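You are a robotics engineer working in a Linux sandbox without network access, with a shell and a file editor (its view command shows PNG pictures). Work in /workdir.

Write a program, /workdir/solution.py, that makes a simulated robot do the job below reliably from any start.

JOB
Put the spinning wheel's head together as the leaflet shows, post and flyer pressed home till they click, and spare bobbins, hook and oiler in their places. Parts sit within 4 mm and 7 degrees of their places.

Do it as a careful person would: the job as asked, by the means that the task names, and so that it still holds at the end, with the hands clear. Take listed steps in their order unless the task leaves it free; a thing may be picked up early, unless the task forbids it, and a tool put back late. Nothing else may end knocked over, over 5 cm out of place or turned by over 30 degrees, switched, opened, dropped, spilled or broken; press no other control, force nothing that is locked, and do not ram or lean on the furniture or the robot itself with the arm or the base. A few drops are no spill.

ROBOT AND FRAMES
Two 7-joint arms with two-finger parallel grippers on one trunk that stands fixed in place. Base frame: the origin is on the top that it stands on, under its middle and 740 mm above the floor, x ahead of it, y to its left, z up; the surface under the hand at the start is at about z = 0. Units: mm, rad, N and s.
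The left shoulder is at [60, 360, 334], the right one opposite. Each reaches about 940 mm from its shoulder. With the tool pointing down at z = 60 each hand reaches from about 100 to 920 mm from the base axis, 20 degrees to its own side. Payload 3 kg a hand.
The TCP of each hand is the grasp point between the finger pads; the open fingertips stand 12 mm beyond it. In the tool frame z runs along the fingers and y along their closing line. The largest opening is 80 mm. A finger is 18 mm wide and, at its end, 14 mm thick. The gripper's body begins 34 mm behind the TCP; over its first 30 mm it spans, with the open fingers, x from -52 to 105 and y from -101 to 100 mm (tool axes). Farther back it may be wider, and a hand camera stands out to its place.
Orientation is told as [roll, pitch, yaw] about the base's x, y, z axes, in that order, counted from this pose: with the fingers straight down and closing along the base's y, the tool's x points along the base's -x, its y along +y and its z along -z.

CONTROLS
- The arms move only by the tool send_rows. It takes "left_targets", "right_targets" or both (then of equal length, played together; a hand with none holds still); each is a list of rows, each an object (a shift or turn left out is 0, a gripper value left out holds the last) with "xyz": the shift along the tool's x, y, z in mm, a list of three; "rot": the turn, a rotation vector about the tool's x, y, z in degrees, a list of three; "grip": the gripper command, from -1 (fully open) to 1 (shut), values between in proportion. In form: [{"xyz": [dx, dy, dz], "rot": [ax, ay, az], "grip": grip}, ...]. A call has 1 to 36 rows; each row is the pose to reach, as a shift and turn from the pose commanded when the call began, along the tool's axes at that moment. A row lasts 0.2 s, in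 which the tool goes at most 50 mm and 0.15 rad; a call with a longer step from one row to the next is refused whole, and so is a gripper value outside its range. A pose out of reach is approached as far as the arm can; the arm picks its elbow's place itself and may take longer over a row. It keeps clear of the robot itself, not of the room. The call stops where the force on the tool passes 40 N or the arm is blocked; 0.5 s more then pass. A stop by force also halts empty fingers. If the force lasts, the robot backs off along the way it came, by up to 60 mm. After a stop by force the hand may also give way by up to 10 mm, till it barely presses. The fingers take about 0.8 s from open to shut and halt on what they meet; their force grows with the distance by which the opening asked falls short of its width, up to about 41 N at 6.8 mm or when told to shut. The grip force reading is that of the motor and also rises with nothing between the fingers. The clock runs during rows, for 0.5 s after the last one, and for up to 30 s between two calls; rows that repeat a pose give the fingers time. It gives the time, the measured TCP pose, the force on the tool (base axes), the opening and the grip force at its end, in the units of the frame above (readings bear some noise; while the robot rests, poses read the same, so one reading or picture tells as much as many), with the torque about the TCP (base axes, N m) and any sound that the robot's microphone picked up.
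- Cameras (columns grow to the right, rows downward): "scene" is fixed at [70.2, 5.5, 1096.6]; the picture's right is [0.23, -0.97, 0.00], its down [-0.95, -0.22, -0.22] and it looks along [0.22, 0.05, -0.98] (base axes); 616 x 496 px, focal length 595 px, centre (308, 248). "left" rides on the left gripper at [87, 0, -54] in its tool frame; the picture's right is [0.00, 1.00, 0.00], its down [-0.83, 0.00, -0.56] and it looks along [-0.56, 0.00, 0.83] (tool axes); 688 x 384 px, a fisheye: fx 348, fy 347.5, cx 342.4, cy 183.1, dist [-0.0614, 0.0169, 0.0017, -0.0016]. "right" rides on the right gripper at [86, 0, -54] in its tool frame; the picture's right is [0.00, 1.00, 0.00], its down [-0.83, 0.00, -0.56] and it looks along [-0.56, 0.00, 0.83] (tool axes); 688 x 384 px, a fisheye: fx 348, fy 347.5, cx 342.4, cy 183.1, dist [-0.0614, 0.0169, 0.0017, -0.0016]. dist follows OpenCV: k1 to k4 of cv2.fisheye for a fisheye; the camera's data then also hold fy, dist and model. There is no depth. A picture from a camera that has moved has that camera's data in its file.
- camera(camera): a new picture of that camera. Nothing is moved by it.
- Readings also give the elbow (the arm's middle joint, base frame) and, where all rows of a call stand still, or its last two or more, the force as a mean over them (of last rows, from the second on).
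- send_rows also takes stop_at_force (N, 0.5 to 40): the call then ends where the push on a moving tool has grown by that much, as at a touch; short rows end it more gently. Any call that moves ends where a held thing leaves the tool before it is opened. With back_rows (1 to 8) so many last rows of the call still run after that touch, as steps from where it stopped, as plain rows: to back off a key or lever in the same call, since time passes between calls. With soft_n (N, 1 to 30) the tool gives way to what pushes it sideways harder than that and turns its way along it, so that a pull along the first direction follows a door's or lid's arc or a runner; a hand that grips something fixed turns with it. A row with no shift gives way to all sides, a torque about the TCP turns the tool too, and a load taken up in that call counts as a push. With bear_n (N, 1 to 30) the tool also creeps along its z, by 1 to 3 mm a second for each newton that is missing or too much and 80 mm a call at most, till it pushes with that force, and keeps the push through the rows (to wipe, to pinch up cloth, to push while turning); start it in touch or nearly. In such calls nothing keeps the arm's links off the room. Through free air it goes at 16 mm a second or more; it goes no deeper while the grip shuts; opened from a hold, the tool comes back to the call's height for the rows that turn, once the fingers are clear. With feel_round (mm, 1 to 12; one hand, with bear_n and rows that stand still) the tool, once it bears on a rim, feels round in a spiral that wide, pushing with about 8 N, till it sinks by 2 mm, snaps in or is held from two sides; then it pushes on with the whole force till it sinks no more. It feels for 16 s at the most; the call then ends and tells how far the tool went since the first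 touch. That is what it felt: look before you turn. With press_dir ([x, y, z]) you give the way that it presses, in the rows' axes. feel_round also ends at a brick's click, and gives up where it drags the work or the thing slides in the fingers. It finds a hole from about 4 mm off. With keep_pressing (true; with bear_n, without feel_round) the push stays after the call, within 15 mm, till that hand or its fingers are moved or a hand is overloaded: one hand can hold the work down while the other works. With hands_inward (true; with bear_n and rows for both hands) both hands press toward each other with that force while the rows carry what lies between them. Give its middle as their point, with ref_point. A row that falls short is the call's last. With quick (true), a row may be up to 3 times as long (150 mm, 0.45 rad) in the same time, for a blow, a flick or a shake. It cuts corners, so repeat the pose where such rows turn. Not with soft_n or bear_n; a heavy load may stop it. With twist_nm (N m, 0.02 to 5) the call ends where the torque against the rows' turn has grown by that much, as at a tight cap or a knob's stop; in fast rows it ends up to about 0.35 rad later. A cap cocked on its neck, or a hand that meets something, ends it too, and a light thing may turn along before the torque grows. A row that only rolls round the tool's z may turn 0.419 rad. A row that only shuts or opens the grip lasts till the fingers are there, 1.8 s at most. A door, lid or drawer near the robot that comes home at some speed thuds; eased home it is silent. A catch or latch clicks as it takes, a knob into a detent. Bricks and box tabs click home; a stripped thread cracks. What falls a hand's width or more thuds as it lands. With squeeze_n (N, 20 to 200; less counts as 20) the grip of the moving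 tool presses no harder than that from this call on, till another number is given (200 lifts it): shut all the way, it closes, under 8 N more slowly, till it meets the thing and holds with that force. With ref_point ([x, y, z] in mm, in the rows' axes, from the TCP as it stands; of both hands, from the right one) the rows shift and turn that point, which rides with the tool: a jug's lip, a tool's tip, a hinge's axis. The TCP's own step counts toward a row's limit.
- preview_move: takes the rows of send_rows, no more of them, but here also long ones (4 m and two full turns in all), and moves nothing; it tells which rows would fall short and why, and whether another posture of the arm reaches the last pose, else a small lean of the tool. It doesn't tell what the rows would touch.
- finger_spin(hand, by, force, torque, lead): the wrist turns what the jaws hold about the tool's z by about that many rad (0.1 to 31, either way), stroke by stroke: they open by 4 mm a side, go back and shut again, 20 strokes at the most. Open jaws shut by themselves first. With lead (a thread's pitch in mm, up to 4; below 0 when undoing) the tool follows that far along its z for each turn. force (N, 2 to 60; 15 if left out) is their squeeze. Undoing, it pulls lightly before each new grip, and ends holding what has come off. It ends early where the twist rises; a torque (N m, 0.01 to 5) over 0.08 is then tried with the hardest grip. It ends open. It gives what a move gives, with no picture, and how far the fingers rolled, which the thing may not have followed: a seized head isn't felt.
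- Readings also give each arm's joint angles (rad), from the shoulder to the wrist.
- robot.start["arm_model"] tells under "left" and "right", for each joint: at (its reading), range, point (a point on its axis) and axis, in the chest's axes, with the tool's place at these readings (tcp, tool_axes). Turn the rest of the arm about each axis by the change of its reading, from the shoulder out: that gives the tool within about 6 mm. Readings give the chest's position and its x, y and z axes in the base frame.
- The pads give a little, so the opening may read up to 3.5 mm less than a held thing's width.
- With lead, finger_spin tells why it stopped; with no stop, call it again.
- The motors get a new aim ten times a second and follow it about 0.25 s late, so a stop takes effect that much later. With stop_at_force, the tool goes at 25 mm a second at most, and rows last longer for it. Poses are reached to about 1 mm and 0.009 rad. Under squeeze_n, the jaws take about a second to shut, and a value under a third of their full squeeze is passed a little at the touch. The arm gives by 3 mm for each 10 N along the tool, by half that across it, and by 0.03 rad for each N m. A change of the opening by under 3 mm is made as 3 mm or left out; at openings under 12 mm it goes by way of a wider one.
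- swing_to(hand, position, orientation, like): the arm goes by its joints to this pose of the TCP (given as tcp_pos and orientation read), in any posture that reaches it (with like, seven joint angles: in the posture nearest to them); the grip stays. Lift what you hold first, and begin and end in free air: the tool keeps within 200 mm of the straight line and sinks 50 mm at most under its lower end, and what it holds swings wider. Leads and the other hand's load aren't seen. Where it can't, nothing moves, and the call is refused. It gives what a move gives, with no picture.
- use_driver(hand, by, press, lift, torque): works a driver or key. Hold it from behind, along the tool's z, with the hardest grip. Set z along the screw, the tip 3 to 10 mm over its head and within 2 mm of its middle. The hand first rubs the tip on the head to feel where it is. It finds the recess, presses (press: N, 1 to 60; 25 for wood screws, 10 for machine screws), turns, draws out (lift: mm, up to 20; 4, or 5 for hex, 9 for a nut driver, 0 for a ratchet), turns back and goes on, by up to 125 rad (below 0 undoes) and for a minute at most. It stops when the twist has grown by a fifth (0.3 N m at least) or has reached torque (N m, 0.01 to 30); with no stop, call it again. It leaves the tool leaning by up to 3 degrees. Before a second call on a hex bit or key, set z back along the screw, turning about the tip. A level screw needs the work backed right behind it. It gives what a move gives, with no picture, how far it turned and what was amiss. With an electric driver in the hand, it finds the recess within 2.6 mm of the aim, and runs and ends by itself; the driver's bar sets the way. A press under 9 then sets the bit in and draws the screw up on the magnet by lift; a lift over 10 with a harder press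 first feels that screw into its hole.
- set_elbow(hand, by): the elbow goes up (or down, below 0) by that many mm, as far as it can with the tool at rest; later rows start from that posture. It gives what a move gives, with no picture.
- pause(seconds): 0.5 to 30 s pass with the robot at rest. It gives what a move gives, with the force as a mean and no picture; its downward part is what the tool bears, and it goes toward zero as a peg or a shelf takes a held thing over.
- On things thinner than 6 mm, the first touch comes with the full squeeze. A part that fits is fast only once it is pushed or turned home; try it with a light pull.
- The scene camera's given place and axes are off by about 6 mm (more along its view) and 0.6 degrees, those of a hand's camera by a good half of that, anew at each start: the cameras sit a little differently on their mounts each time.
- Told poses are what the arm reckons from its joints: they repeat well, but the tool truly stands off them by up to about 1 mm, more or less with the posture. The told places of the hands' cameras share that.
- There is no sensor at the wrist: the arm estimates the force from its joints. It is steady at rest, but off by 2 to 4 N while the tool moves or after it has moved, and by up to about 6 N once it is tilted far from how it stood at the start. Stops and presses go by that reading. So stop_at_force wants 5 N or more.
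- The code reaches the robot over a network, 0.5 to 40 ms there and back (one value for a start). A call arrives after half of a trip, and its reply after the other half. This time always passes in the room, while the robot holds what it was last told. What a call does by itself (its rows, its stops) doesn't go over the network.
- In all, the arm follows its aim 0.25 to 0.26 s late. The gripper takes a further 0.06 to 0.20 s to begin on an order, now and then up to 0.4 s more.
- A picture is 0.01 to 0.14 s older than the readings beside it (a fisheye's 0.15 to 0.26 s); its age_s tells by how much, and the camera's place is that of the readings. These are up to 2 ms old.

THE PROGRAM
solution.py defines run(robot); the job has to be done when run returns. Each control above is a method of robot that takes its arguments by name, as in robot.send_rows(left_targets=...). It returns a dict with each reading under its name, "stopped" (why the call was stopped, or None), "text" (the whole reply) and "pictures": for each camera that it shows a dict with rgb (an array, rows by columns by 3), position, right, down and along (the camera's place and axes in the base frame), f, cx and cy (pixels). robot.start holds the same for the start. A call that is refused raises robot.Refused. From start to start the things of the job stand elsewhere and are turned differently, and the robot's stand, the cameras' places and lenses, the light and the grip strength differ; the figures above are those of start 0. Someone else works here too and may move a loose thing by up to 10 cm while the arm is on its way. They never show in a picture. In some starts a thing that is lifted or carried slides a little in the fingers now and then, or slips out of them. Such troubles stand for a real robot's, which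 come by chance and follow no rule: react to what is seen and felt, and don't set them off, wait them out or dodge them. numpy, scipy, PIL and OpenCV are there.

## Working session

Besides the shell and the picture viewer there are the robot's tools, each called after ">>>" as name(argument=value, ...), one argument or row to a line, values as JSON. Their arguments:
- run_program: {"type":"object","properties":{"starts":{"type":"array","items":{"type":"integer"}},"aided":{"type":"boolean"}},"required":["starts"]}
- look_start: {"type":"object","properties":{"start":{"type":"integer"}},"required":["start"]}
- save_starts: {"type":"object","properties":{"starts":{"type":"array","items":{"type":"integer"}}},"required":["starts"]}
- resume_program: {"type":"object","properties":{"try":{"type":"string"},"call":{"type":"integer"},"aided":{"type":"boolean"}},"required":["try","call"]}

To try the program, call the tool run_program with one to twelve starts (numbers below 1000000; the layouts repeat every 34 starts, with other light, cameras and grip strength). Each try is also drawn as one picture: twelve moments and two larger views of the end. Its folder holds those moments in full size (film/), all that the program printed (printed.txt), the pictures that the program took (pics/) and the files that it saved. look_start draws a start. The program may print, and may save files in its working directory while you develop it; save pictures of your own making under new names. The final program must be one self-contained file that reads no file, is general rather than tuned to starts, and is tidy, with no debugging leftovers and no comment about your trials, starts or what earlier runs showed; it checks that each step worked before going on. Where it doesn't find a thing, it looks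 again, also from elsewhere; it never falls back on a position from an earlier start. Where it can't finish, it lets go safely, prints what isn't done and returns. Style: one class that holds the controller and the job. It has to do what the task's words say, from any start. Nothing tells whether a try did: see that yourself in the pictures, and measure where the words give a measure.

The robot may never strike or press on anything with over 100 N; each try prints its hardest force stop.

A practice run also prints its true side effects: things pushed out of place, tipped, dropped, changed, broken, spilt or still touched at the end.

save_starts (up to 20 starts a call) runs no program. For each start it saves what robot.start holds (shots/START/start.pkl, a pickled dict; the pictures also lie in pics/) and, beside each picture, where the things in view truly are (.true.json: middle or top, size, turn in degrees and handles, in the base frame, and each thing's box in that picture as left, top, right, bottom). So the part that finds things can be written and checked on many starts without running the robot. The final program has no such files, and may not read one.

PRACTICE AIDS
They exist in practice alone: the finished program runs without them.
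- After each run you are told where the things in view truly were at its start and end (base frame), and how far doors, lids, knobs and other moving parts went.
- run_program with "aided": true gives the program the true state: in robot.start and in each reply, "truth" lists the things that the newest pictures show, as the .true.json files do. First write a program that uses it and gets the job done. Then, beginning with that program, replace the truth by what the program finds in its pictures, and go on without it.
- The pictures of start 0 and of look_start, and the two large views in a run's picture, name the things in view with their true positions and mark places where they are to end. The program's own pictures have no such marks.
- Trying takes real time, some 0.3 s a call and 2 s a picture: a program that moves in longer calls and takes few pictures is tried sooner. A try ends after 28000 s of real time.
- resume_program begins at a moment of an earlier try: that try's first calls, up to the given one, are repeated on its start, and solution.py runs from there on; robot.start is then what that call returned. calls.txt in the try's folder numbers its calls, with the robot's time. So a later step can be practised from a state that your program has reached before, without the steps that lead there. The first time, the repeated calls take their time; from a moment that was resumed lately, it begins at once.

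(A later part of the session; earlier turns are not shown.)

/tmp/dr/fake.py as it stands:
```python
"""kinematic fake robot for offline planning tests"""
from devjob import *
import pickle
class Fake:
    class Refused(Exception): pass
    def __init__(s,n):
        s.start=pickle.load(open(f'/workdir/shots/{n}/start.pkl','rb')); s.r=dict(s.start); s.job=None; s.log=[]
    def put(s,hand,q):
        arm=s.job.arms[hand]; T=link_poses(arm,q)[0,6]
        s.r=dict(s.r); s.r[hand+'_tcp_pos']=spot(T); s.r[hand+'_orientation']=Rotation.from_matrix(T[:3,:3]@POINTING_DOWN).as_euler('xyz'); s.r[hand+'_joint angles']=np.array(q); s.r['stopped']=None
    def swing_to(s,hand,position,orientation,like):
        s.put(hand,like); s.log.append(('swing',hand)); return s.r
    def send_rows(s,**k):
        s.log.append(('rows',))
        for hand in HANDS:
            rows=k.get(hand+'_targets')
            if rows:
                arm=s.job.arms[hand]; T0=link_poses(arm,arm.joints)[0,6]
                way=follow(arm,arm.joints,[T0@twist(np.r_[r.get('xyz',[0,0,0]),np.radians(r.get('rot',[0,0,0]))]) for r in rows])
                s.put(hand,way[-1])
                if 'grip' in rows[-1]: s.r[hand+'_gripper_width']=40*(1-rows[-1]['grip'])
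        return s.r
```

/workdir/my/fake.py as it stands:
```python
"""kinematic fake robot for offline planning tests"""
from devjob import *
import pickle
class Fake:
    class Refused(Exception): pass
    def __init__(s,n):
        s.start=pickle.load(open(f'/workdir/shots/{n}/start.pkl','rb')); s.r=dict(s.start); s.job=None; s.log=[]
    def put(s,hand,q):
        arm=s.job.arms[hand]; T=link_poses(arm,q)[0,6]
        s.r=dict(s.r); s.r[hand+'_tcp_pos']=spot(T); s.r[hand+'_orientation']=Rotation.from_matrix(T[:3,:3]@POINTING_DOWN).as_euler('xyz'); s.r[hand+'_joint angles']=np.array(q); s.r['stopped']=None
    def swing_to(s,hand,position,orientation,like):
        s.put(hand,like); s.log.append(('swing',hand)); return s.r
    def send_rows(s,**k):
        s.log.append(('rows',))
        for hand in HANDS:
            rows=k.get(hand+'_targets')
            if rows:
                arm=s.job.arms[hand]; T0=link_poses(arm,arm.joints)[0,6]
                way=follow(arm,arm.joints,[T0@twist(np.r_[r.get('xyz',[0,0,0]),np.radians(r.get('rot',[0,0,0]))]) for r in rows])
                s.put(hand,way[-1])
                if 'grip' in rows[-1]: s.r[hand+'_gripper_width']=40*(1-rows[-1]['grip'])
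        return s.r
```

```bash
cd /workdir/my; sed -n 271,530p src/8_do.py
```

```text
            best = max(items, key=lambda item: item.evidence)
            if best.support > 1.2 * SEEN:
                self.spindle_in_doubt = False
                return self.note_spindle(max(-spot(inverse(place) @ best.pose)[2], 0))
        raise Setback('the whorl is not to be seen')

    def observe(self, station):
        """Bring the other hand to where it sees a held part and its way in from the side, if it can get there."""
        arm, other = station.arm, self.other(station.arm)
        part, goal, heights = arm.tool @ arm.grip, spot(self.at['base'], mouth(arm.load)), fill(MODELS[arm.load].solids)[:, 2]
        points = np.vstack([carry(part, np.linspace(heights.min() * Z, heights.max() * Z, 6)),
                            np.linspace(spot(part, PARTS[arm.load].tip * Z), goal, 5)[:-1]])
        side = arm.tool[:3, 1] * np.sign(arm.tool[:3, 1] @ (other.shoulder - goal)) + 0.6 * Z
        for distance in (210, 350):
            with suppress(Setback):
                self.reach(self.viewpoints([other], points, distance, facing=side, partner=station.joints[[0, 4, 6]], beside=arm), True)
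                other.watching = True
                return

    def sight(self, station, wary):
        """Take aim; when wary, or when the part does not look as it should, with the other hand watching."""
        arm, other = station.arm, self.other(station.arm)
        if wary or not self.take_aim(arm):
            if not other.watching and not other.way_out:
                self.observe(station)
            self.take_aim(arm)

    def enter(self, arm, roll, offsets):
        """Feel a held part's tip into its hole or onto its pin; give the pose in which it will be home, or None."""
        name, entry = arm.load, PARTS[arm.load].entry
        for offset in offsets:
            goal = self.place_of(name) @ roll @ shift(*offset)
            before, within = (goal @ short_of(name, mm) @ inverse(arm.grip) for mm in (entry + 4, entry - 8))
            if not self.send(arm, [before], stop_at_force=12):
                self.send(arm, [within], step=2, stop_at_force=7)
            went = np.linalg.norm(spot(arm.tool) - spot(within)) < 3
            if went and name in ON_AXLE:
                place = self.place_of(name)
                self.track_base(self.watch(arm))
                went = abs(spot(inverse(place) @ self.place_of(name))[2]) < 3
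            if went:
                return goal
            self.send(arm, [before])
        return None

    def press_home(self, arm, way, most, backer=None):
        """Push on in short steps until the part clicks; a hand that backs it comes to meet it, so that the spindle stays home."""
        for _ in range(16):
            if backer and not self.clicked:
                self.send(backer, [shift(*-1.2 * way) @ backer.aim])
            if self.clicked or -arm.force @ way > most or self.send(arm, [shift(*(1.0 if backer else 1.5) * way) @ arm.aim]):
                break
        if not self.clicked:
            raise Setback(f'the {arm.load} did not click')

    def ease_off(self, arm, way):
        """Take the push off a part."""
        for _ in range(3):
            if -arm.force @ way > 4:
                self.send(arm, [shift(*0.3 * (arm.force @ way) * way) @ arm.aim])

    def share_end_play(self, arm, way):
        """Pull the flyer lightly till the whorl bears on the post, then leave the spindle's end play on both sides of it."""
        self.send(arm, [shift(*-5.5 * way) @ arm.tool], step=2)
        self.withdraw(self.other(arm))
        self.send(arm, [shift(*2.2 * way) @ arm.aim])

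    def line_up(self, arm):
        """Bring a held part before its place and aim it, with the other hand behind the spindle if it is to go on that."""
        name, self.other(arm).watching = arm.load, False
        station = self.reach(station for _, station in self.placings(name, [(0, arm, arm.hold)]))
        if name not in THREADED or self.setbacks:
            self.sight(station, self.setbacks or name in ('post', 'spindle'))
        if name in THREADED:
            try:
                self.back_spindle(self.backings(station), True)
            except NoPlan:
                self.spindle_in_doubt = self.may_go_unbacked(name)
                if not self.spindle_in_doubt:
                    self.park(arm)
                    self.back_spindle(self.backings(station), True)
                    self.reach([station], beside=True)
            self.take_aim(arm)
        return station

    def find_way_in(self, arm, station):
        """Go by sight, then by feel, until the tip of a held part is in; give the pose in which the part will be home.

        Unless a hand backs it, the base slides at each miss, so there is one probe to a look: toward the camera or away.
        """
        name, roll = arm.load, PARTS[arm.load].turns[station.index]
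        for attempt, offsets in enumerate(PROBES):
            if attempt:
                self.sight(station, True)
            if name in ON_AXLE and not self.other(arm).way_out:
                to_camera = unit(spot(inverse(arm.grip) @ CAMERA_MOUNT)[:2])
                offsets = [NUDGES[(attempt + len(PROBES) * self.setbacks) % len(NUDGES)] * to_camera]
            arm.aim, arm.way_out = arm.tool, [station.path[0]]
            goal = self.enter(arm, roll, offsets)
            if goal is not None:
                return goal
        raise Setback(f'the {name} did not find its way in')

    def feed_spindle(self, arm, goal):
        """Push the spindle on in short stages, and stop if it binds and takes the base along; tell how far it stands out."""
        other, place = self.other(arm), self.place_of('spindle')
        for out in np.linspace(SHAFT - 8, arm.hold.early, int((SHAFT - arm.hold.early) / 9))[1:]:
            stopped = self.send(arm, [goal @ short_of('spindle', out) @ inverse(arm.grip)], step=4, stop_at_force=9)
            seen = self.refit('base', [self.snap(other.hand if other.watching else arm.hand)])
            if stopped or not seen or abs(spot(inverse(place) @ self.place_of('spindle'))[2]) > 4:
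                break
        out = max(-spot(inverse(self.place_of('spindle')) @ arm.tool @ arm.grip)[2], 0)
        if out > SHAFT - 30:
            raise Setback('the spindle stuck on its way in')
        return out

    def push_in(self, arm, goal):
        """Push a part that has entered as far as the fingers can take it; tell how far short of its place that is."""
        name, early = arm.load, arm.hold.early
        way, end = -goal[:3, 2], goal @ short_of(name, early) @ inverse(arm.grip)
        beyond = -4 if name == 'flyer' else 0 if early or name in THREADED else 2
        self.send(arm, [shift(*beyond * way) @ end], step=4, stop_at_force=9)
        if name == 'post':
            self.press_home(arm, way, 34)
        elif name == 'flyer':
            self.press_home(arm, way, 28, self.other(arm))
            self.share_end_play(arm, way)
        elif (spot(end) - spot(arm.tool)) @ way > (4 if name in THREADED else max(11 - early, 4)):
            raise Setback(f'the {name} stuck on its way in')
        if name in THREADED:
            return early
        self.ease_off(arm, way)
        return 0

    def put(self, arm):
        """Bring the part in a hand to its place and let it go there."""
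        name, station = arm.load, self.line_up(arm)
        self.clicked = False
        goal = self.find_way_in(arm, station)
        short = self.feed_spindle(arm, goal) if name == 'spindle' else self.push_in(arm, goal)
        self.withdraw(self.other(arm))
        self.let_go(arm, 8)
        self.withdraw(arm)
        for part in THREADED[:THREADED.index(name)] if name in THREADED else ():
            if self.short(part) > short:
                self.on[part] = 'base', PLACES[part] @ short_of(part, short)
        self.on[name] = 'base', PLACES[name] @ short_of(name, short)
        self.move('base', self.at['base'])

    def in_place(self, name, view):
        """Whether a view shows a part in its place."""
        if not self.refit('base', [view]):
            return False
        item = sought([name], MODELS[name], self.at[name], (0.5, 0.5, 3, 1, 1, 0.1), self.at[name])
        self.fit([item], [view], (5, 3, 2, 1.5))
        return item.support > SEEN and abs(spot(inverse(self.at[name]) @ item.pose)[2]) < 4

    def confirm(self, name, arm):
        """Make sure that a part is where it was put, looking again from elsewhere if need be."""
        views = [self.snap(arm.hand)]
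        for _ in range(2):
            if self.in_place(name, views[-1]):
                return
            with suppress(Setback):
                views.append(self.look(self.points_of(name), 200, views, without=[name]))
        if not self.in_place(name, views[-1]):
            self.locate('base')
            self.locate(name)
            if not self.has_arrived(name):
                raise Setback(f'the {name} did not stay in its place')

    def has_arrived(self, name):
        """Whether a part that was looked for is in its place, or so far along the axle that it can be pushed home."""
        off = inverse(self.place_of(name)) @ self.at[name]
        short = short_of(name, 1)[2, 3] * off[2, 3]
        allowed = PARTS[name].entry - 12 if name in ON_AXLE else 4
        if np.hypot(*off[:2, 3]) < 4 and angle(off[:3, 2], Z) < 7 and -4 < short < allowed:
            if self.clicked or name not in ('post', 'flyer'):
                self.on[name] = 'base', PLACES[name] @ short_of(name, max(short, 0) * (name in ON_AXLE))
        return name in self.group('base')

    def assemble(self, name):
        """Put a part in its place, going on from whatever a setback has left."""
        for arm in self.arms.values():
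            if arm.load and (arm.load != name or not any(self.placings(name, [(0, arm, arm.hold)]))):
                self.lay_aside(arm)
            elif self.setbacks % 3 == 2:
                with suppress(NoPlan):
                    self.lay_aside(arm)
        holders = {arm.load: arm for arm in self.arms.values()}
        for part in PARTS:
            if part not in self.at and part not in holders:
                self.locate(part)
        with suppress(NoPlan):
            self.seat_spindle()
        if name in holders or not self.has_arrived(name):
            arm = holders.get(name) or self.fetch(name)
            self.put(arm)
            self.confirm(name, arm)

    def seat_spindle(self):
        """If the spindle stands out, push it home by its whorl, or else draw it home by its tip."""
        if self.spindle_in_doubt:
            self.gauge_spindle()
        if 'spindle' in self.group('base') and self.short('spindle') > 3:
            try:
                self.back_spindle(merge(*(self.whorl_stations(arm) for arm in self.free_arms()), key=lambda station: station.cost), False)
                self.draw_back()
            except NoPlan:
                self.drag('spindle', 'spindle', SHAFT_HANDLES, self.place_of('spindle'))
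                self.note_spindle(0)

    # ------------------------------------------------------------ the whole job

    def draw_back(self):
        for arm in self.arms.values():
            with suppress(Setback, Slip):
                if arm.slipped:
                    self.shed(arm)
                self.withdraw(arm)

    def see_to(self, name):
        """Put one part in its place; whatever goes wrong, draw back and try again."""
        for self.setbacks in range(TRIES):
            try:
                if name not in self.group('base'):
                    self.assemble(name)
                return self.seat_spindle()
            except Exception as trouble:
                print(f'Setback with the {name}: {trouble}.')
                self.draw_back()
        raise Setback(f'the {name} could not be put in its place')

    def work(self):
        try:
            self.survey()
            self.first_base = self.at['base']
            for name in PARTS:
                self.see_to(name)
        except Setback as trouble:
            print(f'Stopped: {trouble}.')
        for step, arm in product((self.lay_aside, self.make_room), self.arms.values()):
            self.draw_back()
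            with suppress(Setback, Slip):
                step(arm)
        missing = [name for name in PARTS if name not in self.group('base')]
        print('Not done: ' + ', '.join(missing) + '.' if missing else 'The head is put together.')


def run(robot):
    Job(robot).work()
```

```bash
cd /workdir/my; cat dry.py; cat log.py; cat devsol.py; cat build.sh; cat sc.py
```

```text
"""dry run of the planning and the steps on the kinematic fake: dry.py n,n [v]"""
from log import *
from fake import Fake
import f1 as F
class Dry(Log):
    def __init__(s,n):
        f=Fake(n); s.n=n; super().__init__(f); f.job=s
    def say(s,*a):
        if V or a[0]=='>>>': print('%4.0f'%time.process_time(),len(s.robot.r.log),*a,flush=True)
    def snap(s,camera):
        s.robot.r.log.append(('snap',)); return SimpleNamespace(camera=camera,told=s.arms[camera].tool@CAMERA_MOUNT,tools={h:a.tool for h,a in s.arms.items()})
    def fit(s,items,views,*a,**k):
        for i in items: i.support,i.count,i.evidence=.8,200,.8
    def survey(s):
        w=F.world(s.n); s.at,s.keep_out,s.top=w.at,w.keep_out,w.top; s.top=(0,690 if s.n==13 else 730),(-1000,{12:850,15:850,18:850,19:850,0:660,21:660,13:510}.get(s.n) or min(e for e in (460,660,850,1050) if e>max([w.at['spindle board'][1,3]+150]+[T[1,3]-20 for T in w.at.values()]))); s.room=surroundings(s.top[0][1],*s.top[1]); s.on={p:(b,T) for b,seats in SEATS.items() for p,T in seats.items()}
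    def locate(s,name,views=()): s.at[name]=shift(300,560,18)
    def skip_to(s,name):
        s.survey(); s.first_base=s.at['base']
        for a in s.arms.values(): s.robot.r.put(a.hand,RESTING)
        s.note(s.robot.r.r)
        for n in list(PARTS)[:list(PARTS).index(name)]: s.on[n]='base',PLACES[n]
        s.move('base',s.at['base'])
    def take(s,arm,name,hold): s.w=hold.width-.5; super().take(arm,name,hold)
    def jaws(s,arm,width,**k): super().jaws(arm,s.w if 'squeeze_n' in k else width)
    def drag(s,name,handle,holds,pose): s.w=holds[0].width-.5; super().drag(name,handle,holds,pose)
    def press_home(s,*a): pass
    def gauge_spindle(s): s.spindle_in_doubt=False; s.say('>>>','gauge')
    def take_aim(s,arm): s.watch(arm); s.say('aim',s.other(arm).watching); return True
    def save(s): pass
if __name__=='__main__':
    V=len(sys.argv)>2
    for n in map(int,sys.argv[1].split(',')):
        t=time.process_time(); print('==',n); j=Dry(n); j.work(); L=[l[0] for l in j.robot.r.log]
        print('   ',n,{k:L.count(k) for k in set(L)},'cpu %.0f'%(time.process_time()-t),flush=True)
"""dev subclass with step logging"""
from devjob import *
import functools, traceback
TRUE={'base':'spinning head base','post':'bearing post','spindle':'whorl spindle','washer':'leather washer','empty bobbin':'empty bobbin','flyer':'wooden flyer','knob':'tension knob','inner pin':'steel bobbin pin','outer pin':'steel bobbin pin','red bobbin':'red wool bobbin','green bobbin':'green wool bobbin','oiler':'yellow oiler','hook':'blue threading hook','spindle board':'spindle parts board','bobbin board':'bobbin board'}
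MID={'base':15,'post':52.5,'spindle':61,'flyer':-20,'knob':2,'hook':54,'oiler':40,'spindle board':25,'bobbin board':18}
def f1(v): return '('+' '.join('%.1f'%x for x in np.ravel(v))+')'
def d6(T): return f1(untwist(T)*(1,1,1,57.3,57.3,57.3))
class Log(Dev):
    def __init__(s,robot):
        s.dbg_found=[]; s.depth=0; s.truth={}; s.calls=0
        s.out=open('log.txt','w') if type(robot).__name__!='Fake' else sys.stdout
        import sol
        def tell(*a):
            s.say('>>>',*a)
            if sys.exc_info()[0] and not issubclass(sys.exc_info()[0],(Setback,Slip)): traceback.print_exc(file=sys.stdout)
            if s.out is not sys.stdout: print('%.0f'%s.reply.get('clock',0),*a,flush=True)
        sol.print=tell
        super().__init__(robot)
    def say(s,*a):
        print('%5.0f #%d v%d'%(s.reply.get('clock',0),sum(v[0] for v in s.robot.t.values()),len(s.views)-1),' '*s.depth,*a,flush=True,file=s.out)
    def snap(s,camera):
        n=len(s.robot.truths); v=super().snap(camera); v.truth=s.robot.truths[-1] if len(s.robot.truths)>n else []; v.on=dict(s.on); v.keep_out=list(s.keep_out); v.top=s.top; v.table_tint=dict(s.table_tint); s.views.append(SimpleNamespace(**{k:x for k,x in vars(v).items() if k not in('image','tint')})); return v
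    def err(s,name,T=None):
        """belief minus truth from the last views"""
        T=s.at.get(name) if T is None else T
        if T is None: return ''
        p=spot(T,(0,0,MID.get(name,0)))
        for v in s.views[::-1][:3]:
            c=[t for t in v.truth if t['name']==TRUE[name]]
            if c:
                t=min(c,key=lambda t:np.linalg.norm(p-t['centre']))
                return 'err%s tilt %d'%(f1(p-t['centre']),t['tilt'])+(' dyaw %.1f'%((np.degrees(np.arctan2(T[1,0],T[0,0]))-t['yaw']+180)%360-180) if name not in PARTS else '')
        return ''
    def note(s,reply):
        if reply.get('stopped') or reply.get('heard'):
            s.reply=reply; s.say('   !',str(reply.get('stopped'))[:75],[np.round(reply[h+'_joint angles'],3).tolist() for h in HANDS if 'changed by' not in str(reply.get('stopped')) and reply.get('stopped')],reply.get('heard') or '','F',f1(reply['left_wrist_force']),f1(reply['right_wrist_force']))
        for k,v in reply.items():
            if 'leant' in k or 'leant' in str(v)[:300] and k!='text': s.say('   LEANT',k,str(v)[:100],[np.round(reply[h+'_joint angles'],3).tolist() for h in HANDS]); print('LEANT',k,str(v)[:80],'%.0f'%reply['clock'])
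        super().note(reply)
    def fit(s,items,views,*a,**k):
        old=[i.pose for i in items]; super().fit(items,views,*a,**k)
        s.its+=items
        if not s.quiet:
            for i,o in zip(items,old): s.say('fit',i.names[0],d6(inverse(i.axes)@i.pose@inverse(o)@i.axes),'sup %.2f n %d'%(i.support,i.count),s.err(i.names[0],s.arms[i.hand].tool@i.pose if i.hand else i.pose))
    quiet=False; its=[]
    def refit(s,name,views):
        s.quiet=True; s.its=[]; o=s.at[name]
        try: r=super().refit(name,views)
        finally: s.quiet=s.aiming
        if s.aiming and r and s.at[name] is s.its[0].pose: return r
        s.say('refit',name,r,*['%s sup %.2f n %d%s'%(f1((untwist(i.pose@inverse(o)@shift(*spot(o)))-np.r_[spot(o),0,0,0])[[0,1,5]]*(1,1,57.3)),i.support,i.count,'*'*(i.pose is s.at[name])) for i in s.its],s.err(name)); return r
    def find(s,name,views,*a):
        s.quiet=True; t=time.process_time()
        try: r=super().find(name,views,*a)
        finally: s.quiet=False
        s.say('find',name,len(views),*(['%.2f'%r[0].rating,'raised'*int(r[0].raised),f1(spot(r[0].pose)),s.err(name,r[0].pose)] if r else []),' '.join('%.2f'%i.rating for i in r[1:4]),'%.0fs'%(time.process_time()-t)); return r
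    def take(s,arm,name,hold):
        s.tag=name; s.say('TAKE',name,arm.hand,'hold',[h.pose is hold.pose for h in PARTS[name].holds].index(True),hold.askew is not None,f1(hold.pose[:3,3]),f1(hold.pose[:3,2]),hold.width,hold.early)
        super().take(arm,name,hold); s.say('took w %.1f'%arm.width,d6(arm.grip@hold.pose))
    def enter(s,arm,roll,offsets):
        r=super().enter(arm,roll,offsets); s.say('enter',len(offsets),r is not None,'F',f1(arm.force)); return r
    def let_go(s,arm,clear):
        name=arm.load; s.say('let go',name,'F',f1(arm.force),'w %.1f'%arm.width,'rel',f1(spot(inverse(s.place_of(name))@arm.tool@arm.grip))); super().let_go(arm,clear)
    def take_aim(s,arm):
        g=arm.grip; b=s.at['base']; name=arm.load; s.quiet=True; s.its=[]; r=None; s.aiming=True
        try: r=super().take_aim(arm); return r
        finally:
            s.quiet=s.aiming=False; I=s.its[-14:]
            if len(I)==14 and arm.load:
                k=max(range(7),key=lambda k:(I[2*k].evidence+I[2*k+1].evidence)*(1 if k else 1.05))
                s.say('aim',name,r,'W'*s.other(arm).watching,'grip',d6(arm.grip@inverse(g)),'sup %.2f n %d'%(I[2*k].support,I[2*k].count),'base',k,f1(spot(s.at['base'],mouth(name))-spot(b,mouth(name))),'sup %.2f n %d'%(I[2*k+1].support,I[2*k+1].count),s.err(name,arm.tool@arm.grip),s.err('base'))
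    aiming=False
    def map_table(s,views):
        super().map_table(views); s.say('table',s.top,len(s.keep_out))
    def note_spindle(s,out):
        super().note_spindle(out); s.say('spindle out %.1f'%out,s.err('spindle'))
    def in_place(s,name,views):
        r=super().in_place(name,views); s.say('in_place',name,r); return r
    def score(s):
        if not s.robot.truths or s.first_base is None: return
        n=len(s.views); s.setbacks=0; s.snap('scene')
        with suppress(Setback): s.look(s.points_of('base')+60*Z,330,without=s.group('base'))
        T=[t for v in s.views[n:] for t in v.truth]; b=[t for t in T if t['name']==TRUE['base']][0]
        B=shift(*b['centre'][:2])@turn(Z,b['yaw']); out=[]
        for name in PARTS:
            c=[t for t in T if t['name']==TRUE[name]]
            if not c: out.append(name+' unseen'); continue
            p=spot(PLACES[name],(0,0,MID.get(name,0))); t=min(c,key=lambda t:np.linalg.norm(spot(inverse(B),t['centre'])-p)); e=spot(inverse(B),t['centre'])-p
            tilt=min(t['tilt']%90,-t['tilt']%90)
            if np.linalg.norm(e)>2.5 or tilt>3 or name in ON_AXLE: out.append('%s %s'%(name[:4],f1(e))+' tilt %d'%t['tilt']*(tilt>2))
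        print('SCORE',out,'base moved %.0f'%np.linalg.norm(spot(B)-spot(s.first_base)),'t %.0f'%s.reply['clock'])
    def work(s):
        try: super().work(); s.score()
        except Exception: traceback.print_exc(file=sys.stdout)
        finally: s.save()
def traced(name):
    def f(s,*a,**k):
        s.say(name.upper(),*[getattr(x,'hand',x) if not isinstance(x,np.ndarray) else f1(spot(x) if x.shape==(4,4) else x) for x in a if isinstance(x,(str,SimpleNamespace,np.ndarray))]); s.depth+=1
        try: return getattr(super(Log,s),name)(*a,**k)
        finally: s.depth-=1
    setattr(Log,name,f)
for n in ('locate','put','set_down','drag','back_spindle','observe','press_home','see_to','better_base','detour','make_way','lay_aside','shed','gauge_spindle','feed_spindle'): traced(n)
class Drop(Log):
    """lets parts fall while they are carried"""
    def __init__(s,robot,names=None):
        super().__init__(robot); import os,re
        m=re.search(r'start(\d+)',os.getcwd()); h=int(m.group(1)) if m else int(robot.start['pictures']['scene']['rgb'][::7,::7].sum())
        s.rng=np.random.default_rng(h); s.drops=names or list(PARTS)[h%4::4]; s.count=None; print('drops',s.drops,'cwd',os.getcwd()[-20:])
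    def put(s,arm):
        if arm.load in s.drops: s.drops.remove(arm.load); s.count=int(s.rng.integers(0,3))
        try: super().put(arm)
        finally: s.count=None
    def drop(s,arm):
        s.count=None; s.say('DROP',arm.load,f1(spot(arm.tool)))
        s.robot.send_rows(**{arm.hand+'_targets':[{'grip':-1}]*2}); s.jaws(arm,0)
    def travel(s,arm,way):
        if s.count is not None and arm.load and way:
            for k,goal in enumerate(way):
                if k==min(s.count,len(way)-1):
                    super().travel(arm,[arm.joints+(goal-arm.joints)*s.rng.uniform(.2,1)]); s.drop(arm)
                super().travel(arm,[goal])
        else: super().travel(arm,way)
import sys; sys.path.insert(0,'/workdir/my')
from log import *
def run(robot):
    Log(robot).work()
#!/bin/bash
cd /workdir/my; python3 - <<'Q'
import glob
s='\n\n'.join(open(f).read().rstrip('\n')+'\n' for f in sorted(glob.glob('src/*.py')))
open('sol.py','w').write(s)
open('final.py','w').write(''.join(l for l in s.splitlines(True) if '#DBG' not in l))
Q
"""sc.py: rows of 'start bx by yaw | name x y z ; ...' on stdin -> errors in the base's frame"""
from log import *
K={'sp':'spindle','wa':'washer','eb':'empty bobbin','kn':'knob','ho':'hook','oi':'oiler','pi':'pin','re':'red bobbin','gr':'green bobbin','po':'post','fl':'flyer'}
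for line in sys.stdin:
    if not line.strip(): continue
    h,t=line.split('|'); n,x,y,a=map(float,h.split()); B=shift(x,y)@turn(Z,a); out=[]; worst=0
    for p in t.split(';'):
        k,*c=p.split(); c=spot(inverse(B),np.array(c,float)); names=['inner pin','outer pin'] if k=='pi' else [K[k]]
        e=min((c-spot(PLACES[m],(0,0,MID.get(m,0))) for m in names),key=np.linalg.norm); worst=max(worst,np.linalg.norm(e))
        if np.linalg.norm(e)>2 or k in('sp','fl'): out.append(k+f1(e))
    print(int(n),'worst %.1f'%worst,*out)
```

```bash
cd /workdir/my; cat src/6_see.py src/6_tfind.py
```

```text
    # ------------------------------------------------------------ seeing

    def snap(self, camera):
        """Take a picture, and keep with it how the hands stood."""
        view = read_picture(self.robot.camera(camera=camera)['pictures'][camera])
        view.camera, view.tint = camera, tints(view.rgb)
        if camera not in self.table_tint:
            self.table_tint[camera] = table_tint(view.rgb)
        if camera in HANDS:
            self.arms[camera].tool = view.told @ inverse(CAMERA_MOUNT)
        view.tools = {hand: arm.tool for hand, arm in self.arms.items()}
        view.holds = {hand: (arm.width, arm.load, arm.grip) for hand, arm in self.arms.items()}
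        view.links = {hand: link_poses(arm, arm.joints) for hand, arm in self.arms.items()}
        return view

    def bodies(self, view, without=()):
        """The solids that may hide something in a view, in lists with their poses."""
        placed = [(np.eye(4), STAND)] + [(T, MODELS[name].solids) for name, T in self.at.items() if name not in without]
        for hand, (width, load, grip) in view.holds.items():
            if 'fingers' not in without:
                placed.append((view.tools[hand], HAND_BODY + finger_solids(width + 1)))
            if load and load not in without:
                placed.append((view.tools[hand] @ grip, MODELS[load].solids))
            if hand != view.camera:
                placed.append((view.tools[hand], CAMERA_BODY))
                placed += [(shift(*c), [rod(-r, r, r, 'robot')]) for c, r in zip(arm_balls(hand, view.links[hand])[0], ARM_BALLS[:, 4])]
        return placed

    def viewpoints(self, arms, points, distance, without=(), unlike=(), facing=None, partner=RESTING, beside=None):
        """Stations from which a hand's camera sees the points, from another side than the views `unlike`."""
        middle = points.mean(0)
        sides = [Z] + [spot(turn(Z, a + e) @ turn(Y, e), Z) for e in (20, 38, 56, 72) for a in range(0, 360, 30)]
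        eyes = np.array([frame(middle + d * side, -side, X + 0.01 * Y) @ turn(Z, roll) @ turn(X, -3)
                         for d in (distance, 1.3 * distance) for side in sides for roll in range(0, 360, 45)])
        tools = eyes @ inverse(CAMERA_MOUNT)
        lean = angle(tools[:, :3, 2], -Z)
        eyes, tools, lean = eyes[lean < 62], tools[lean < 62], lean[lean < 62]
        sight = spot(eyes) - middle
        costs = (lean / 60) ** 2 + 3 * (np.linalg.norm(sight, axis=1) / distance - 1)
        costs += (angle(sight, Z) / 49 if facing is None else angle(sight, facing) / 30) ** 2
        for view in unlike:
            costs += 3 * np.maximum(1 - angle(sight, spot(view.told) - middle) / 45, 0)
            costs += 1.5 * np.maximum(1 - angle(tools[:, :3, 0], view.tools['left' if view.camera == 'scene' else view.camera][:3, 0]) / 100, 0)
        seen = carry(inverse(eyes), points)
        across, down = (np.degrees(np.arctan2(seen[..., i], seen[..., 2])) for i in (0, 1))
        costs += 8 * np.mean((np.abs(across) > 48) | (down < -26) | (down > 15), 1)
        covers = self.obstacles(without, [(beside.tool, HAND_BODY + CAMERA_BODY + finger_solids(beside.width))] if beside else [])
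        places, index = np.unique(spot(eyes).round(), axis=0, return_inverse=True)
        costs += 8 * np.array([hidden(covers, eye, points, 6).mean() for eye in places])[index.ravel()]
        return merge(*(self.stations(arm, tools[:, None], costs, self.tool_balls(arm.width, arm.load, arm.grip),
                                     self.obstacles(), 25, partner) for arm in arms), key=lambda station: station.cost)

    def eye(self, view):
        return view.told @ self.mount[view.camera]

    def traced(self, view, eye, model, T, blockers, spacing=1.5):
        """The visible outline of a model at a pose: points in the camera's axes, pixels, normals, runs, weights."""
        to_camera = inverse(eye) @ T
        origin = spot(inverse(to_camera))
        middle = np.mean([s.pose[:3, 3] for s in model.solids], 0)
        line = outline(model, origin, spacing * np.linalg.norm(origin - middle) / view.focal[0])
        seen = carry(to_camera, line.points)
        pixels, normals = drawn(view, seen, line.outward @ to_camera[:3, :3].T, line.along @ to_camera[:3, :3].T)
        keep = in_picture(view, pixels) & (seen[:, 2] > 10)
        cores = [s._replace(half=s.half - 0.3 * s.fillet) for s in model.solids]
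        keep[keep] = ~hidden(pack([(np.eye(4), cores)]), origin, line.points[keep], 2.5)
        keep[keep] = ~hidden(blockers, eye[:3, 3], carry(T, line.points[keep]), 2.5)
        return SimpleNamespace(points=line.points[keep], seen=seen[keep], pixels=pixels[keep], normals=normals[keep],
                               outward=line.outward[keep], along=line.along[keep], run=line.run[keep], weight=line.weight[keep])

    def fit(self, items, views, reaches=(5, 3, 2, 1.5), calibrate=False):
        """Move the items until their outlines lie on the edges in the views, and tell in each how well they do."""
        cameras = sorted({view.camera for view in views}) if calibrate else []
        holders = [item.hand for item in items if item.hand]
        sigma = [item.sigma for item in items] + [MOUNT_SIGMA] * len(cameras)
        sigma += [TOOL_SIGMA * (len(views) > 1 and view.camera not in holders) * (1 + len(holders)) for view in views]
        sigma = np.maximum(np.concatenate(sigma), 1e-6)
        state = np.zeros(len(sigma))
        state[6 * len(items):6 * (len(items) + len(cameras))] = np.ravel([untwist(self.mount[c]) for c in cameras])
        starts = [item.pose for item in items]
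        for reach in reaches:
            rows, misses, weights, owners = [], [], [], []
            self.dbg = []  #DBG
            for v, view in enumerate(views):
                wobble = 6 * (len(items) + len(cameras) + v)
                for i, item in enumerate(items):
                    rides = item.hand == view.camera
                    eye = self.eye(view) @ (np.eye(4) if rides else twist(state[wobble:wobble + 6]))
                    holder = view.tools[item.hand] if item.hand else np.eye(4)
                    line = self.traced(view, eye, item.model, holder @ item.pose, pack(self.bodies(view, item.names)))
                    if len(line.run) < 8:
                        continue
                    miss, clear = nearest_edges(view, line.pixels, line.normals, line.run, reach)
                    slope = np.stack([np.sum((project(view, line.seen + 0.1 * a) - line.pixels) * line.normals, 1)
                                      for a in (X, Y, Z)], 1) / 0.1
                    J = np.zeros((len(miss), len(state)))
                    to_axes = inverse(holder @ item.axes) @ eye
                    push = slope @ to_axes[:3, :3].T
                    J[:, 6 * i:6 * i + 6] = np.c_[push, np.cross(carry(to_axes, line.seen), push)]
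                    by_camera = -np.c_[slope, np.cross(line.seen, slope)]
                    if not rides:
                        J[:, wobble:wobble + 6] = by_camera
                    if calibrate:
                        k = 6 * (len(items) + cameras.index(view.camera))
                        J[:, k:k + 6] = by_camera
                    rows.append(J)
                    misses.append(miss)
                    nearness = 1 if item.focus is None else 2 / (1 + np.sum((line.points - item.focus) ** 2, 1) / 30 ** 2)
                    weights.append(np.c_[line.weight * nearness, clear])
                    owners.append(np.full((len(miss), 2), (i, v)))
                    self.dbg.append((v, i, line, miss, clear, slope))  #DBG
            if not rows:
                for item in items:
                    item.support = item.count = item.evidence = 0
                return
            J, miss, weight, owner = (np.concatenate(a) for a in (rows, misses, weights, owners))
            change = np.zeros(len(state))
            for scale in (0.8 * reach, 0.5 * reach, 0.35 * reach, 0.3 * reach):
                w = 0.25 * weight.prod(1) / (1 + ((miss - J @ change) / scale) ** 2) ** 2
                normal = (J.T * w) @ J + np.diag(sigma ** -2)
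                change = np.linalg.solve(normal, (J.T * w) @ miss - state / sigma ** 2)
            state += change
            for i, item in enumerate(items):
                item.pose = item.axes @ twist(state[6 * i:6 * i + 6]) @ inverse(item.axes) @ starts[i]
            for c, camera in enumerate(cameras):
                self.mount[camera] = twist(state[6 * (len(items) + c):][:6])
        on_edge = weight.prod(1) * (np.abs(miss - J @ change) < 1.0)
        for i, item in enumerate(items):
            mine = owner[:, 0] == i
            hits, counts = (np.bincount(owner[mine, 1], values[mine], len(views)) for values in (on_edge, weight[:, 0]))
            item.count, item.support, item.evidence = counts.sum(), hits.sum() / max(counts.sum(), 1), np.mean((hits + 15) / (counts + 30))
    # ------------------------------------------------------------ finding

    def group(self, name):
        return [name] + [part for part, (carrier, _) in self.on.items() if carrier == name]

    def model_of(self, name, parts=None):
        """The model of a thing with all that it carries, or with some of those parts."""
        parts = self.group(name)[1:] if parts is None else parts
        return combined([(np.eye(4), MODELS[name])] + [(self.on[part][1], MODELS[part]) for part in parts])

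    def move(self, name, pose):
        """Note a new pose of a thing, and with it those of the parts that it carries."""
        self.at[name] = pose
        self.at.update({part: pose @ self.on[part][1] for part in self.group(name)[1:]})

    def forget(self, name):
        for thing in self.group(name):
            self.at.pop(thing, None)

    def points_of(self, name):
        return carry(self.at[name], fill(MODELS[name].solids, 30)[:, :3])

    def overhead(self, views, masks, grid, stuff, z):
        """For each view a map of how much the spots at a height look like a stuff, and one of how well it shows them."""
        maps = []
        for view, mask in zip(views, masks):
            points = (spot(inverse(self.eye(view)), (0, 0, z)) + grid @ self.eye(view)[:2, :3]).astype(np.float32)
            pixels = project(view, points)
            tint = sample(np.dstack([view.tint - self.table_tint[view.camera], mask.astype(np.float32)]), pixels)
            weight = in_picture(view, pixels) * (1 - tint[..., 2]) * view.focal[0] ** 2 / np.sum(points ** 2, -1)
            maps.append((likeness(tint[..., :2], stuff), np.minimum(weight, 0.7)))
        return np.float32(maps).swapaxes(0, 1)

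    def matches(self, name, views, area, level, without):
        """Where in an area the colours in the views best match a thing that rests at a level: scores, rests and poses."""
        def within_and_beside(like, weight):
            """Maps of how much a spot speaks for a match that covers it, and against one beside it; unseen spots speak against."""
            total = weight.sum(0) + 0.08
            return np.sum(like * weight, 0) / total, ((np.sum(np.sqrt(like) * weight, 0) + 0.06) / total) ** 2

        model = self.model_of(name)
        size = np.ptp(fill(model.solids, 9)[:, :3], axis=0).max() + 18
        cell = float(np.clip(size / 30, 3, 8))
        grid, found = chart(area, cell), []
        if not grid.size:
            return found
        masks = [silhouettes(view, self.eye(view), self.bodies(view, without) + [(np.eye(4), self.keep_out)]) for view in views]
        for tilt, roll in RESTS[name]:
            rest = resting(model, tilt, roll)
            layers = template(model, rest, cell)
            maps = [within_and_beside(*self.overhead(views, masks, grid, stuff, level + z)) for stuff, z, _, _ in layers]
            is_round = tilt % 180 == 0 and all(s.round for s in model.solids)
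            for yaw in (0,) if is_round else range(0, 360, 6 if size > 200 else 12):
                score = 0
                for (_, _, points, weights), pair in zip(layers, maps):
                    cells = np.rint(points @ turn(Z, yaw)[:2, :2].T / cell).astype(int)
                    span = np.abs(cells).max()
                    kernel = np.zeros((2 * span + 1,) * 2, np.float32)
                    np.add.at(kernel, tuple((cells + span).T), weights)
                    for like, half in zip(pair, (kernel.clip(min=0), kernel.clip(max=0))):
                        score = score + cv2.filter2D(like, -1, half, borderType=cv2.BORDER_CONSTANT)
                peaks = np.argwhere((score == cv2.dilate(score, np.ones((9, 9)))) & (score > 0.1))
                found += [(score[i, k], (tilt, roll, level), shift(*grid[i, k], level) @ turn(Z, yaw) @ rest) for i, k in peaks]
        return found

    def guesses(self, name, views, area):
        """Likely poses of a thing, each with its score and with whether it is raised: once work is under way, a part may lie on the base or a board."""
        group, model = self.group(name), self.model_of(name)
        inner = fill(model.solids, 9)[:, :3]
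        size = np.ptp(inner, axis=0).max() + 18
        tops = [top for top in TOPS if top in self.at and name in PARTS and self.first_base is not None]
        found = self.matches(name, views, area, 0, group)
        for top in tops:
            near = np.array([np.clip(span, *limits) for span, limits in zip(around(self.points_of(top), size / 2), area)])
            found += [match for share in (0.5, 1) for match in self.matches(name, views, near, share * TOPS[top], group + tops)]
        ground = pack([(self.at[top], MODELS[top].solids) for top in tops])
        known, kept = self.obstacles(group if name in PARTS else self.at), []
        for score, rest, T in sorted(found, key=lambda match: -match[0])[:900]:
            rivals = [np.linalg.norm(carry(T, inner) - points, axis=1).max() for _, other, points, _ in kept if other == rest]
            if len(rivals) < (3 if rest[2] else 6) and min(rivals, default=size) > 0.45 * size:
                pose = settled(model, T, ground) if rest[2] else T
                rise = spot(pose, middle_of(model))[2] - spot(T, middle_of(model))[2]
                on_table = all(low + 15 < v < high - 15 for v, (low, high) in zip(spot(pose, middle_of(model)), self.top))
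                if on_table and -0.8 * rest[2] <= rise < 14 and distances(known, carry(pose, inner)).min() > -3:
                    kept.append((score, rest, carry(T, inner), pose))
        return [(score, pose, rest[2] > 0) for score, rest, _, pose in kept if score > 0.5 * kept[0][0]]

    def colouring(self, item, views):
        """From 0 to 1, how well the colours in some views agree with those of a match."""
        own, likes = pack([(item.pose, item.model.solids)]), [0.0]
        for view, solid in product(views, item.model.solids):
            eye, balls = self.eye(view), fill([solid], 4)
            points = carry(item.pose, balls[:, :3])
            points += balls[:, 3:] * unit(spot(eye) - points)
            pixels = project(view, carry(inverse(eye), points))
            shown = in_picture(view, pixels) & ~hidden(own, spot(eye), points, 3) & ~hidden(pack(self.bodies(view, item.names)), spot(eye), points)
            likes += list(likeness(sample(view.tint, pixels[shown]) - self.table_tint[view.camera], solid.stuff))
        return np.mean(likes)

    def find(self, name, views, area=None, expected=()):
        """The poses in which some views may show a thing with what it carries, as matched items, the best first."""
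        model, items = self.model_of(name), []
        guesses = self.guesses(name, views, area or self.top)
        guesses += [(score, T @ roll, raised) for score, T, raised in guesses[:3] for roll in ANY_ROLL[2:12:2] if name == 'post' and abs(T[2, 2]) > 0.9]
        guesses += [(max(guesses[0][0] if guesses else 0, 0.35), pose, raised) for pose, raised in expected]
        for score, T, raised in guesses:
            middle = spot(T, middle_of(model))
            item = sought(self.group(name), model, T, (8, 8, 2 * raised, 3 * raised, 3 * raised, 8), shift(*middle))
            shown = self.showing(middle, views)
            blur = 6 * shown[-1].focal[0] / np.linalg.norm(spot(shown[-1].told) - middle) * (1 if name in PARTS else 2)
            self.fit([item], shown, np.geomspace(max(blur, 3), 1.8, 5))
            item.rating = np.sqrt(score) * item.support * item.count / (item.count + 25) * (1 - 0.1 * raised)
            item.raised, item.colour = raised, self.colouring(item, shown)
            item.score = score  #DBG
            items.append(item)
        fair = sorted((item for item in items if item.rating > 0.12), key=lambda item: -item.rating)
        ties = sum(item.rating > 0.82 * fair[0].rating for item in fair)
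        return sorted(fair[:ties], key=lambda item: -item.rating * (item.colour + 0.1)) + fair[ties:]

    def glimpse(self, name, views):
        """Note the best match for a thing, if there is a fair one."""
        for item in self.find(name, views)[:1]:
            if item.rating > 0.15:
                self.move(name, item.pose)
        return name in self.at

    def showing(self, point, views):
        """The three views that show a point largest."""
        def size(view):
            seen = spot(inverse(self.eye(view)), point)
            return in_picture(view, project(view, seen), 10) * view.focal[0] / np.linalg.norm(seen)
        return sorted(views, key=size)[-3:]

    def calibrate(self, views):
        """Match the large things and the cameras' places on their mounts together."""
        names = [*TOPS, 'red bobbin', 'green bobbin']
        items = [sought([name], MODELS[name], self.at[name], (15, 15, 0, 0, 0, 3), shift(*spot(self.at[name]))) for name in names]
        self.fit(items, views, (12, 8, 5, 3, 2, 1.5), calibrate=True)
        for name, item in zip(TOPS, items):
            self.move(name, item.pose)

    def map_table(self, views):
        """Find how far the table reaches, with the wall behind it, and fence off the leaflets and whatever else is not of this job."""
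        cell, self.keep_out = 10, []
        grid = chart(TABLE, cell)
        masks = [silhouettes(view, self.eye(view), self.bodies(view)) for view in views]
        like, weight = self.overhead(views, masks, grid, 'table', 0)
        bare = np.max(like * (weight > 0.05), 0) > 0.5
        depths = np.max(ndimage.binary_opening(bare, np.ones((5, 3))) * grid[..., 0], 0)
        sides = grid[0, depths > 0, 1]
        wall = max(np.percentile(depths[depths > 0], 90), NEAREST_WALL)
        self.top = (0, wall), (sides.min(), sides.max() + cell)
        self.room = surroundings(wall, *self.top[1])
        other = ~bare & (weight.max(0) > 0.1) & (grid[..., 0] < wall - cell)
        other &= (grid[..., 1] > sides.min()) & (grid[..., 1] < sides.max() - 30)
        paper = np.max(self.overhead(views, masks, grid, 'paper', 0)[0] * (weight > 0.05), 0) > 0.5
        sheets, count = ndimage.label(ndimage.binary_opening(ndimage.binary_closing(other & paper, np.ones((3, 3))), np.ones((3, 3))))
        for label in range(1, count + 1):
            sheet = sheets == label
            columns = np.flatnonzero(sheet.any(0))
            x, y = grid[np.argmax(sheet[:, columns], 0), columns].T
            if len(columns) > 15 and np.median(x) > 350:
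                slope, offset = theilslopes(x, y)[:2]
                ends = np.array([(offset + slope * v - cell, v, 0) for v in y[np.abs(x - offset - slope * y) < 2 * cell][[0, -1]]])
                self.keep_out += easel(frame(ends.mean(0), Z, (1, -slope, 0)), np.linalg.norm(ends[1] - ends[0]) + 3 * cell)
        things = self.obstacles(table=False)
        other &= distances(things, np.c_[grid.reshape(-1, 2), np.full(other.size, 10)]).min(1).reshape(other.shape) > 15
        blobs, _ = ndimage.label(ndimage.uniform_filter((other & (grid[..., 0] > 100)).astype(float), 8) > 0.72)
        for label in np.flatnonzero(np.bincount(blobs.ravel()) > 75)[1:]:
            middle, (length, width), yaw = cv2.minAreaRect(grid[blobs == label])
            self.keep_out.append(slab(length + 70, width + 70, 105, 'other', at=shift(*middle) @ turn(Z, yaw)))
        self.dbg_map = bare, other, paper  #DBG

    def sweep(self, offset):
        """Views from high above all along the table, from places that are shifted by an offset."""
        views = []
        for hand, y, roll in SWEEP:
            arm = self.arms[hand]
            options = [(ahead, up, more) for ahead in (0, 40, 80) for up in (0, 50) for more in (0, 20, -20)]
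            tools = np.array([frame(np.add((330 + ahead, y, 470 + up), offset), -Z, Y) @ turn(Z, roll + more)
                              for ahead, up, more in options]) @ inverse(CAMERA_MOUNT)
            costs = np.abs(options) @ (1 / 40, 1 / 50, 1 / 10)
            with suppress(Setback):
                if not arm.load:
                    self.reach(self.stations(arm, tools[:, None], costs, self.tool_balls(arm.width), self.obstacles(), 20))
                    views.append(self.snap(hand))
        return views + [self.snap('scene')]

    def look(self, points, distance, unlike=(), arms=None, without=()):
        """A view of some points from a free hand."""
        return self.snap(self.reach(self.viewpoints(arms or self.free_arms(), points, distance, without, unlike)).arm.hand)

    def survey(self):
        """Find all things, and learn how the cameras sit."""
        self.on = {part: (board, T) for board, seats in SEATS.items() for part, T in seats.items()}
        self.keep_out = [box((0, 800), (-2000, 2000), (0, 170), 'other'), box((470, 800), (-2000, 2000), (0, 280), 'other')]
        views, unknown = [], self.keep_out
        for offset in (0, 0, 0), (50, 120, 0), (-40, -120, 0):
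            self.keep_out = unknown
            views += self.sweep(offset)
            self.keep_out = []
            if all([name in self.at or self.glimpse(name, views) for name in TOPS]):
                break
        else:
            raise Setback('the base or a board is not to be seen')
        self.calibrate(views)
        self.map_table(views)
        loose = [name for name in PARTS if name not in self.on]
        for name in loose:
            self.glimpse(name, views)
        for hand, board in (('right', 'bobbin board'), ('left', 'spindle board')):
            close = []
            for name in ('base', board, 'base'):
                with suppress(Setback):
                    close.append(self.look(self.points_of(name), 250, close, [self.arms[hand]], self.group(name)))
            views += close
        self.calibrate(views)
        self.map_table(views)
        for name in loose:
            with suppress(Setback):
                self.locate(name, views)

    def inspect(self, name, item, views):
        """Look at a match from close by, from up to three sides; give the best match there, and add the views to the others."""
        close = []
        for count in range(3):
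            self.move(name, item.pose)
            points = self.points_of(name)
            with suppress(Setback):
                close.append(self.look(points, 200 if name in PARTS else 300, close, without=self.group(name)))
            self.forget(name)
            if close:
                item = next(iter(self.find(name, close, around(points, 30), [(item.pose, item.raised)])), None)
            if not item or (count and not 0.6 * SURE < item.rating < SURE) or (item.rating > 1.4 * SURE and not item.raised):
                break
        views += close
        return item

    def search(self, name, views, last, expected):
        """The pose of a thing, made sure of from close by; go on to further views, first about its last place, until it is found."""
        tried, best = [], None
        for attempt in range(5):
            if attempt > 2:
                views += self.sweep(self.random.uniform((-120, -130, -90), (60, 130, 0)))
            elif attempt or not views:
                with suppress(Setback):
                    views.append(self.look(last * (1, 1, 0) + (110 + 50 * attempt) * np.array([X, Y, -X, -Y]), 330 + 50 * attempt, views[-2:]))
            for item in self.find(name, views, None, expected) if views else ():
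                middle = spot(item.pose, middle_of(item.model))
                if all(np.linalg.norm(middle - other) > 25 for other in tried) and (item.rating > 0.2 or attempt > 1):
                    tried.append(middle)
                    item = self.inspect(name, item, views)
                    if item and (not best or item.rating > best.rating):
                        best = item
                    if (best and best.rating > SURE) or len(tried) > 2 * attempt + 1:
                        break
            if best and best.rating > SURE - 0.025 * attempt:
                return best.pose
        raise Setback(f'the {name} is not to be found')

    def locate(self, name, views=()):
        """Find a thing anew. A part may be where it was, where it was taken from, or on its way in."""
        before = self.at.get(name)
        last = self.lost_at if before is None else spot(before)
        expected = [] if views else [(T, name in PARTS) for T in (before, self.taken_from.get(name)) if T is not None]
        if name in PARTS and not views and np.linalg.norm(last - spot(self.at['base'], mouth(name))) < 170:
            expected += [(self.place_of(name) @ short_of(name, mm), True) for mm in np.arange(0, PARTS[name].entry if name in ON_AXLE else 1, 10)]
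        self.on.pop(name, None)
        self.forget(name)
        try:
            self.move(name, self.search(name, list(views), last, expected))
        finally:
            if name in TOPS and name not in self.at:
                self.move(name, before)
```

```bash
cd /workdir/my; export OMP_NUM_THREADS=1 OPENBLAS_NUM_THREADS=1; (timeout 400 python3 dry.py 33 v > d33.txt 2>&1 &) ; timeout 400 python3 dry.py 31 v > d31.txt 2>&1; grep -v -E "refit|  fit |in_place| PUT|took|let go" d31.txt | cut -c1-180 | tail -70
```

```text
   3 0 TAKE post left hold 17 False (5.2 0.0 65.0) (-0.9 0.0 -0.5) 40 0.0
   3 13 OBSERVE
   5 20 aim True
   5 22 enter 1 True F (0.0 0.0 0.0)
   5 26 SEE_TO spindle
   5 26 TAKE spindle right hold 16 False (0.0 0.0 75.0) (-1.0 0.0 -0.0) 8 94
   7 42 OBSERVE
   8 46 aim True
   8 50 enter 1 True F (0.0 0.0 0.0)
   8 50 FEED_SPINDLE right (185.0 129.1 126.0)
   8 61 BACK_SPINDLE
   8 61 DRAG spindle spindle (185.0 129.1 126.0)
   9 72 spindle out 0.0 
   9 72 SEE_TO washer
  18 72 MAKE_WAY washer
  29 72 BETTER_BASE washer
  31 72 DRAG base post (305.0 165.0 0.0)
  35 81 TAKE washer right hold 0 False (8.0 0.0 5.0) (-1.0 0.0 -0.0) 28 2.5
  36 92 BACK_SPINDLE
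  39 100 spindle out 0.0 
  39 102 aim False
  39 106 enter 1 True F (0.0 0.0 0.0)
  39 111 SEE_TO empty bobbin
  41 111 TAKE empty bobbin left hold 18 False (25.0 0.0 39.0) (-1.0 -0.0 -0.0) 7.2 0.0
  47 126 BACK_SPINDLE
  47 133 spindle out 0.0 
  47 135 aim False
  47 139 enter 1 True F (0.0 0.0 0.0)
  47 144 SEE_TO flyer
  48 144 TAKE flyer left hold 12 False (3.9 0.0 32.3) (-1.0 0.0 0.2) 16 0.0
  52 157 BACK_SPINDLE
  54 164 spindle out 0.0 
  54 166 aim False
  54 170 enter 1 True F (0.0 0.0 0.0)
  54 177 SEE_TO knob
  55 177 TAKE knob left hold 5 False (0.0 0.0 17.0) (-0.7 0.0 -0.7) 22 0.0
  56 193 aim False
  56 195 enter 1 True F (0.0 0.0 0.0)
  56 199 SEE_TO inner pin
  59 199 TAKE inner pin right hold 2 False (0.0 0.0 48.0) (0.3 0.0 -1.0) 8 0.0
  60 214 aim False
  60 216 enter 1 True F (0.0 0.0 0.0)
  60 220 SEE_TO outer pin
  65 220 TAKE outer pin right hold 0 False (0.0 0.0 48.0) (0.0 0.0 -1.0) 8 0.0
  65 230 aim False
  65 232 enter 1 True F (0.0 0.0 0.0)
  65 236 SEE_TO red bobbin
  67 236 TAKE red bobbin left hold 1 False (0.8 0.0 41.9) (-0.3 0.0 -1.0) 52 0.0
  68 252 aim False
  68 254 enter 1 True F (0.0 0.0 0.0)
  68 258 SEE_TO green bobbin
  71 258 TAKE green bobbin left hold 4 False (-1.5 0.0 41.6) (0.5 0.0 -0.9) 52 0.0
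  71 270 aim False
  71 272 enter 1 True F (0.0 0.0 0.0)
  71 276 SEE_TO oiler
  73 276 MAKE_WAY oiler
  75 276 DETOUR oiler
  83 276 TAKE oiler left hold 0 False (0.0 0.0 50.0) (0.0 0.0 -1.0) 24 4
  83 284 SET_DOWN left (520.0 -200.0 0.0)
  87 293 TAKE oiler right hold 0 False (0.0 0.0 50.0) (0.0 0.0 -1.0) 24 4
  88 310 aim False
  88 312 enter 1 True F (0.0 0.0 0.0)
  88 316 SEE_TO hook
  90 316 TAKE hook right hold 21 False (0.0 0.0 85.0) (-0.5 0.0 -0.9) 1.6 0.0
  90 329 aim False
  90 331 enter 1 True F (0.0 0.0 0.0)
  90 335 LAY_ASIDE left
  90 335 LAY_ASIDE right
  90 340 >>> The head is put together.
    31 {'swing': 126, 'snap': 57, 'rows': 157} cpu 90
```

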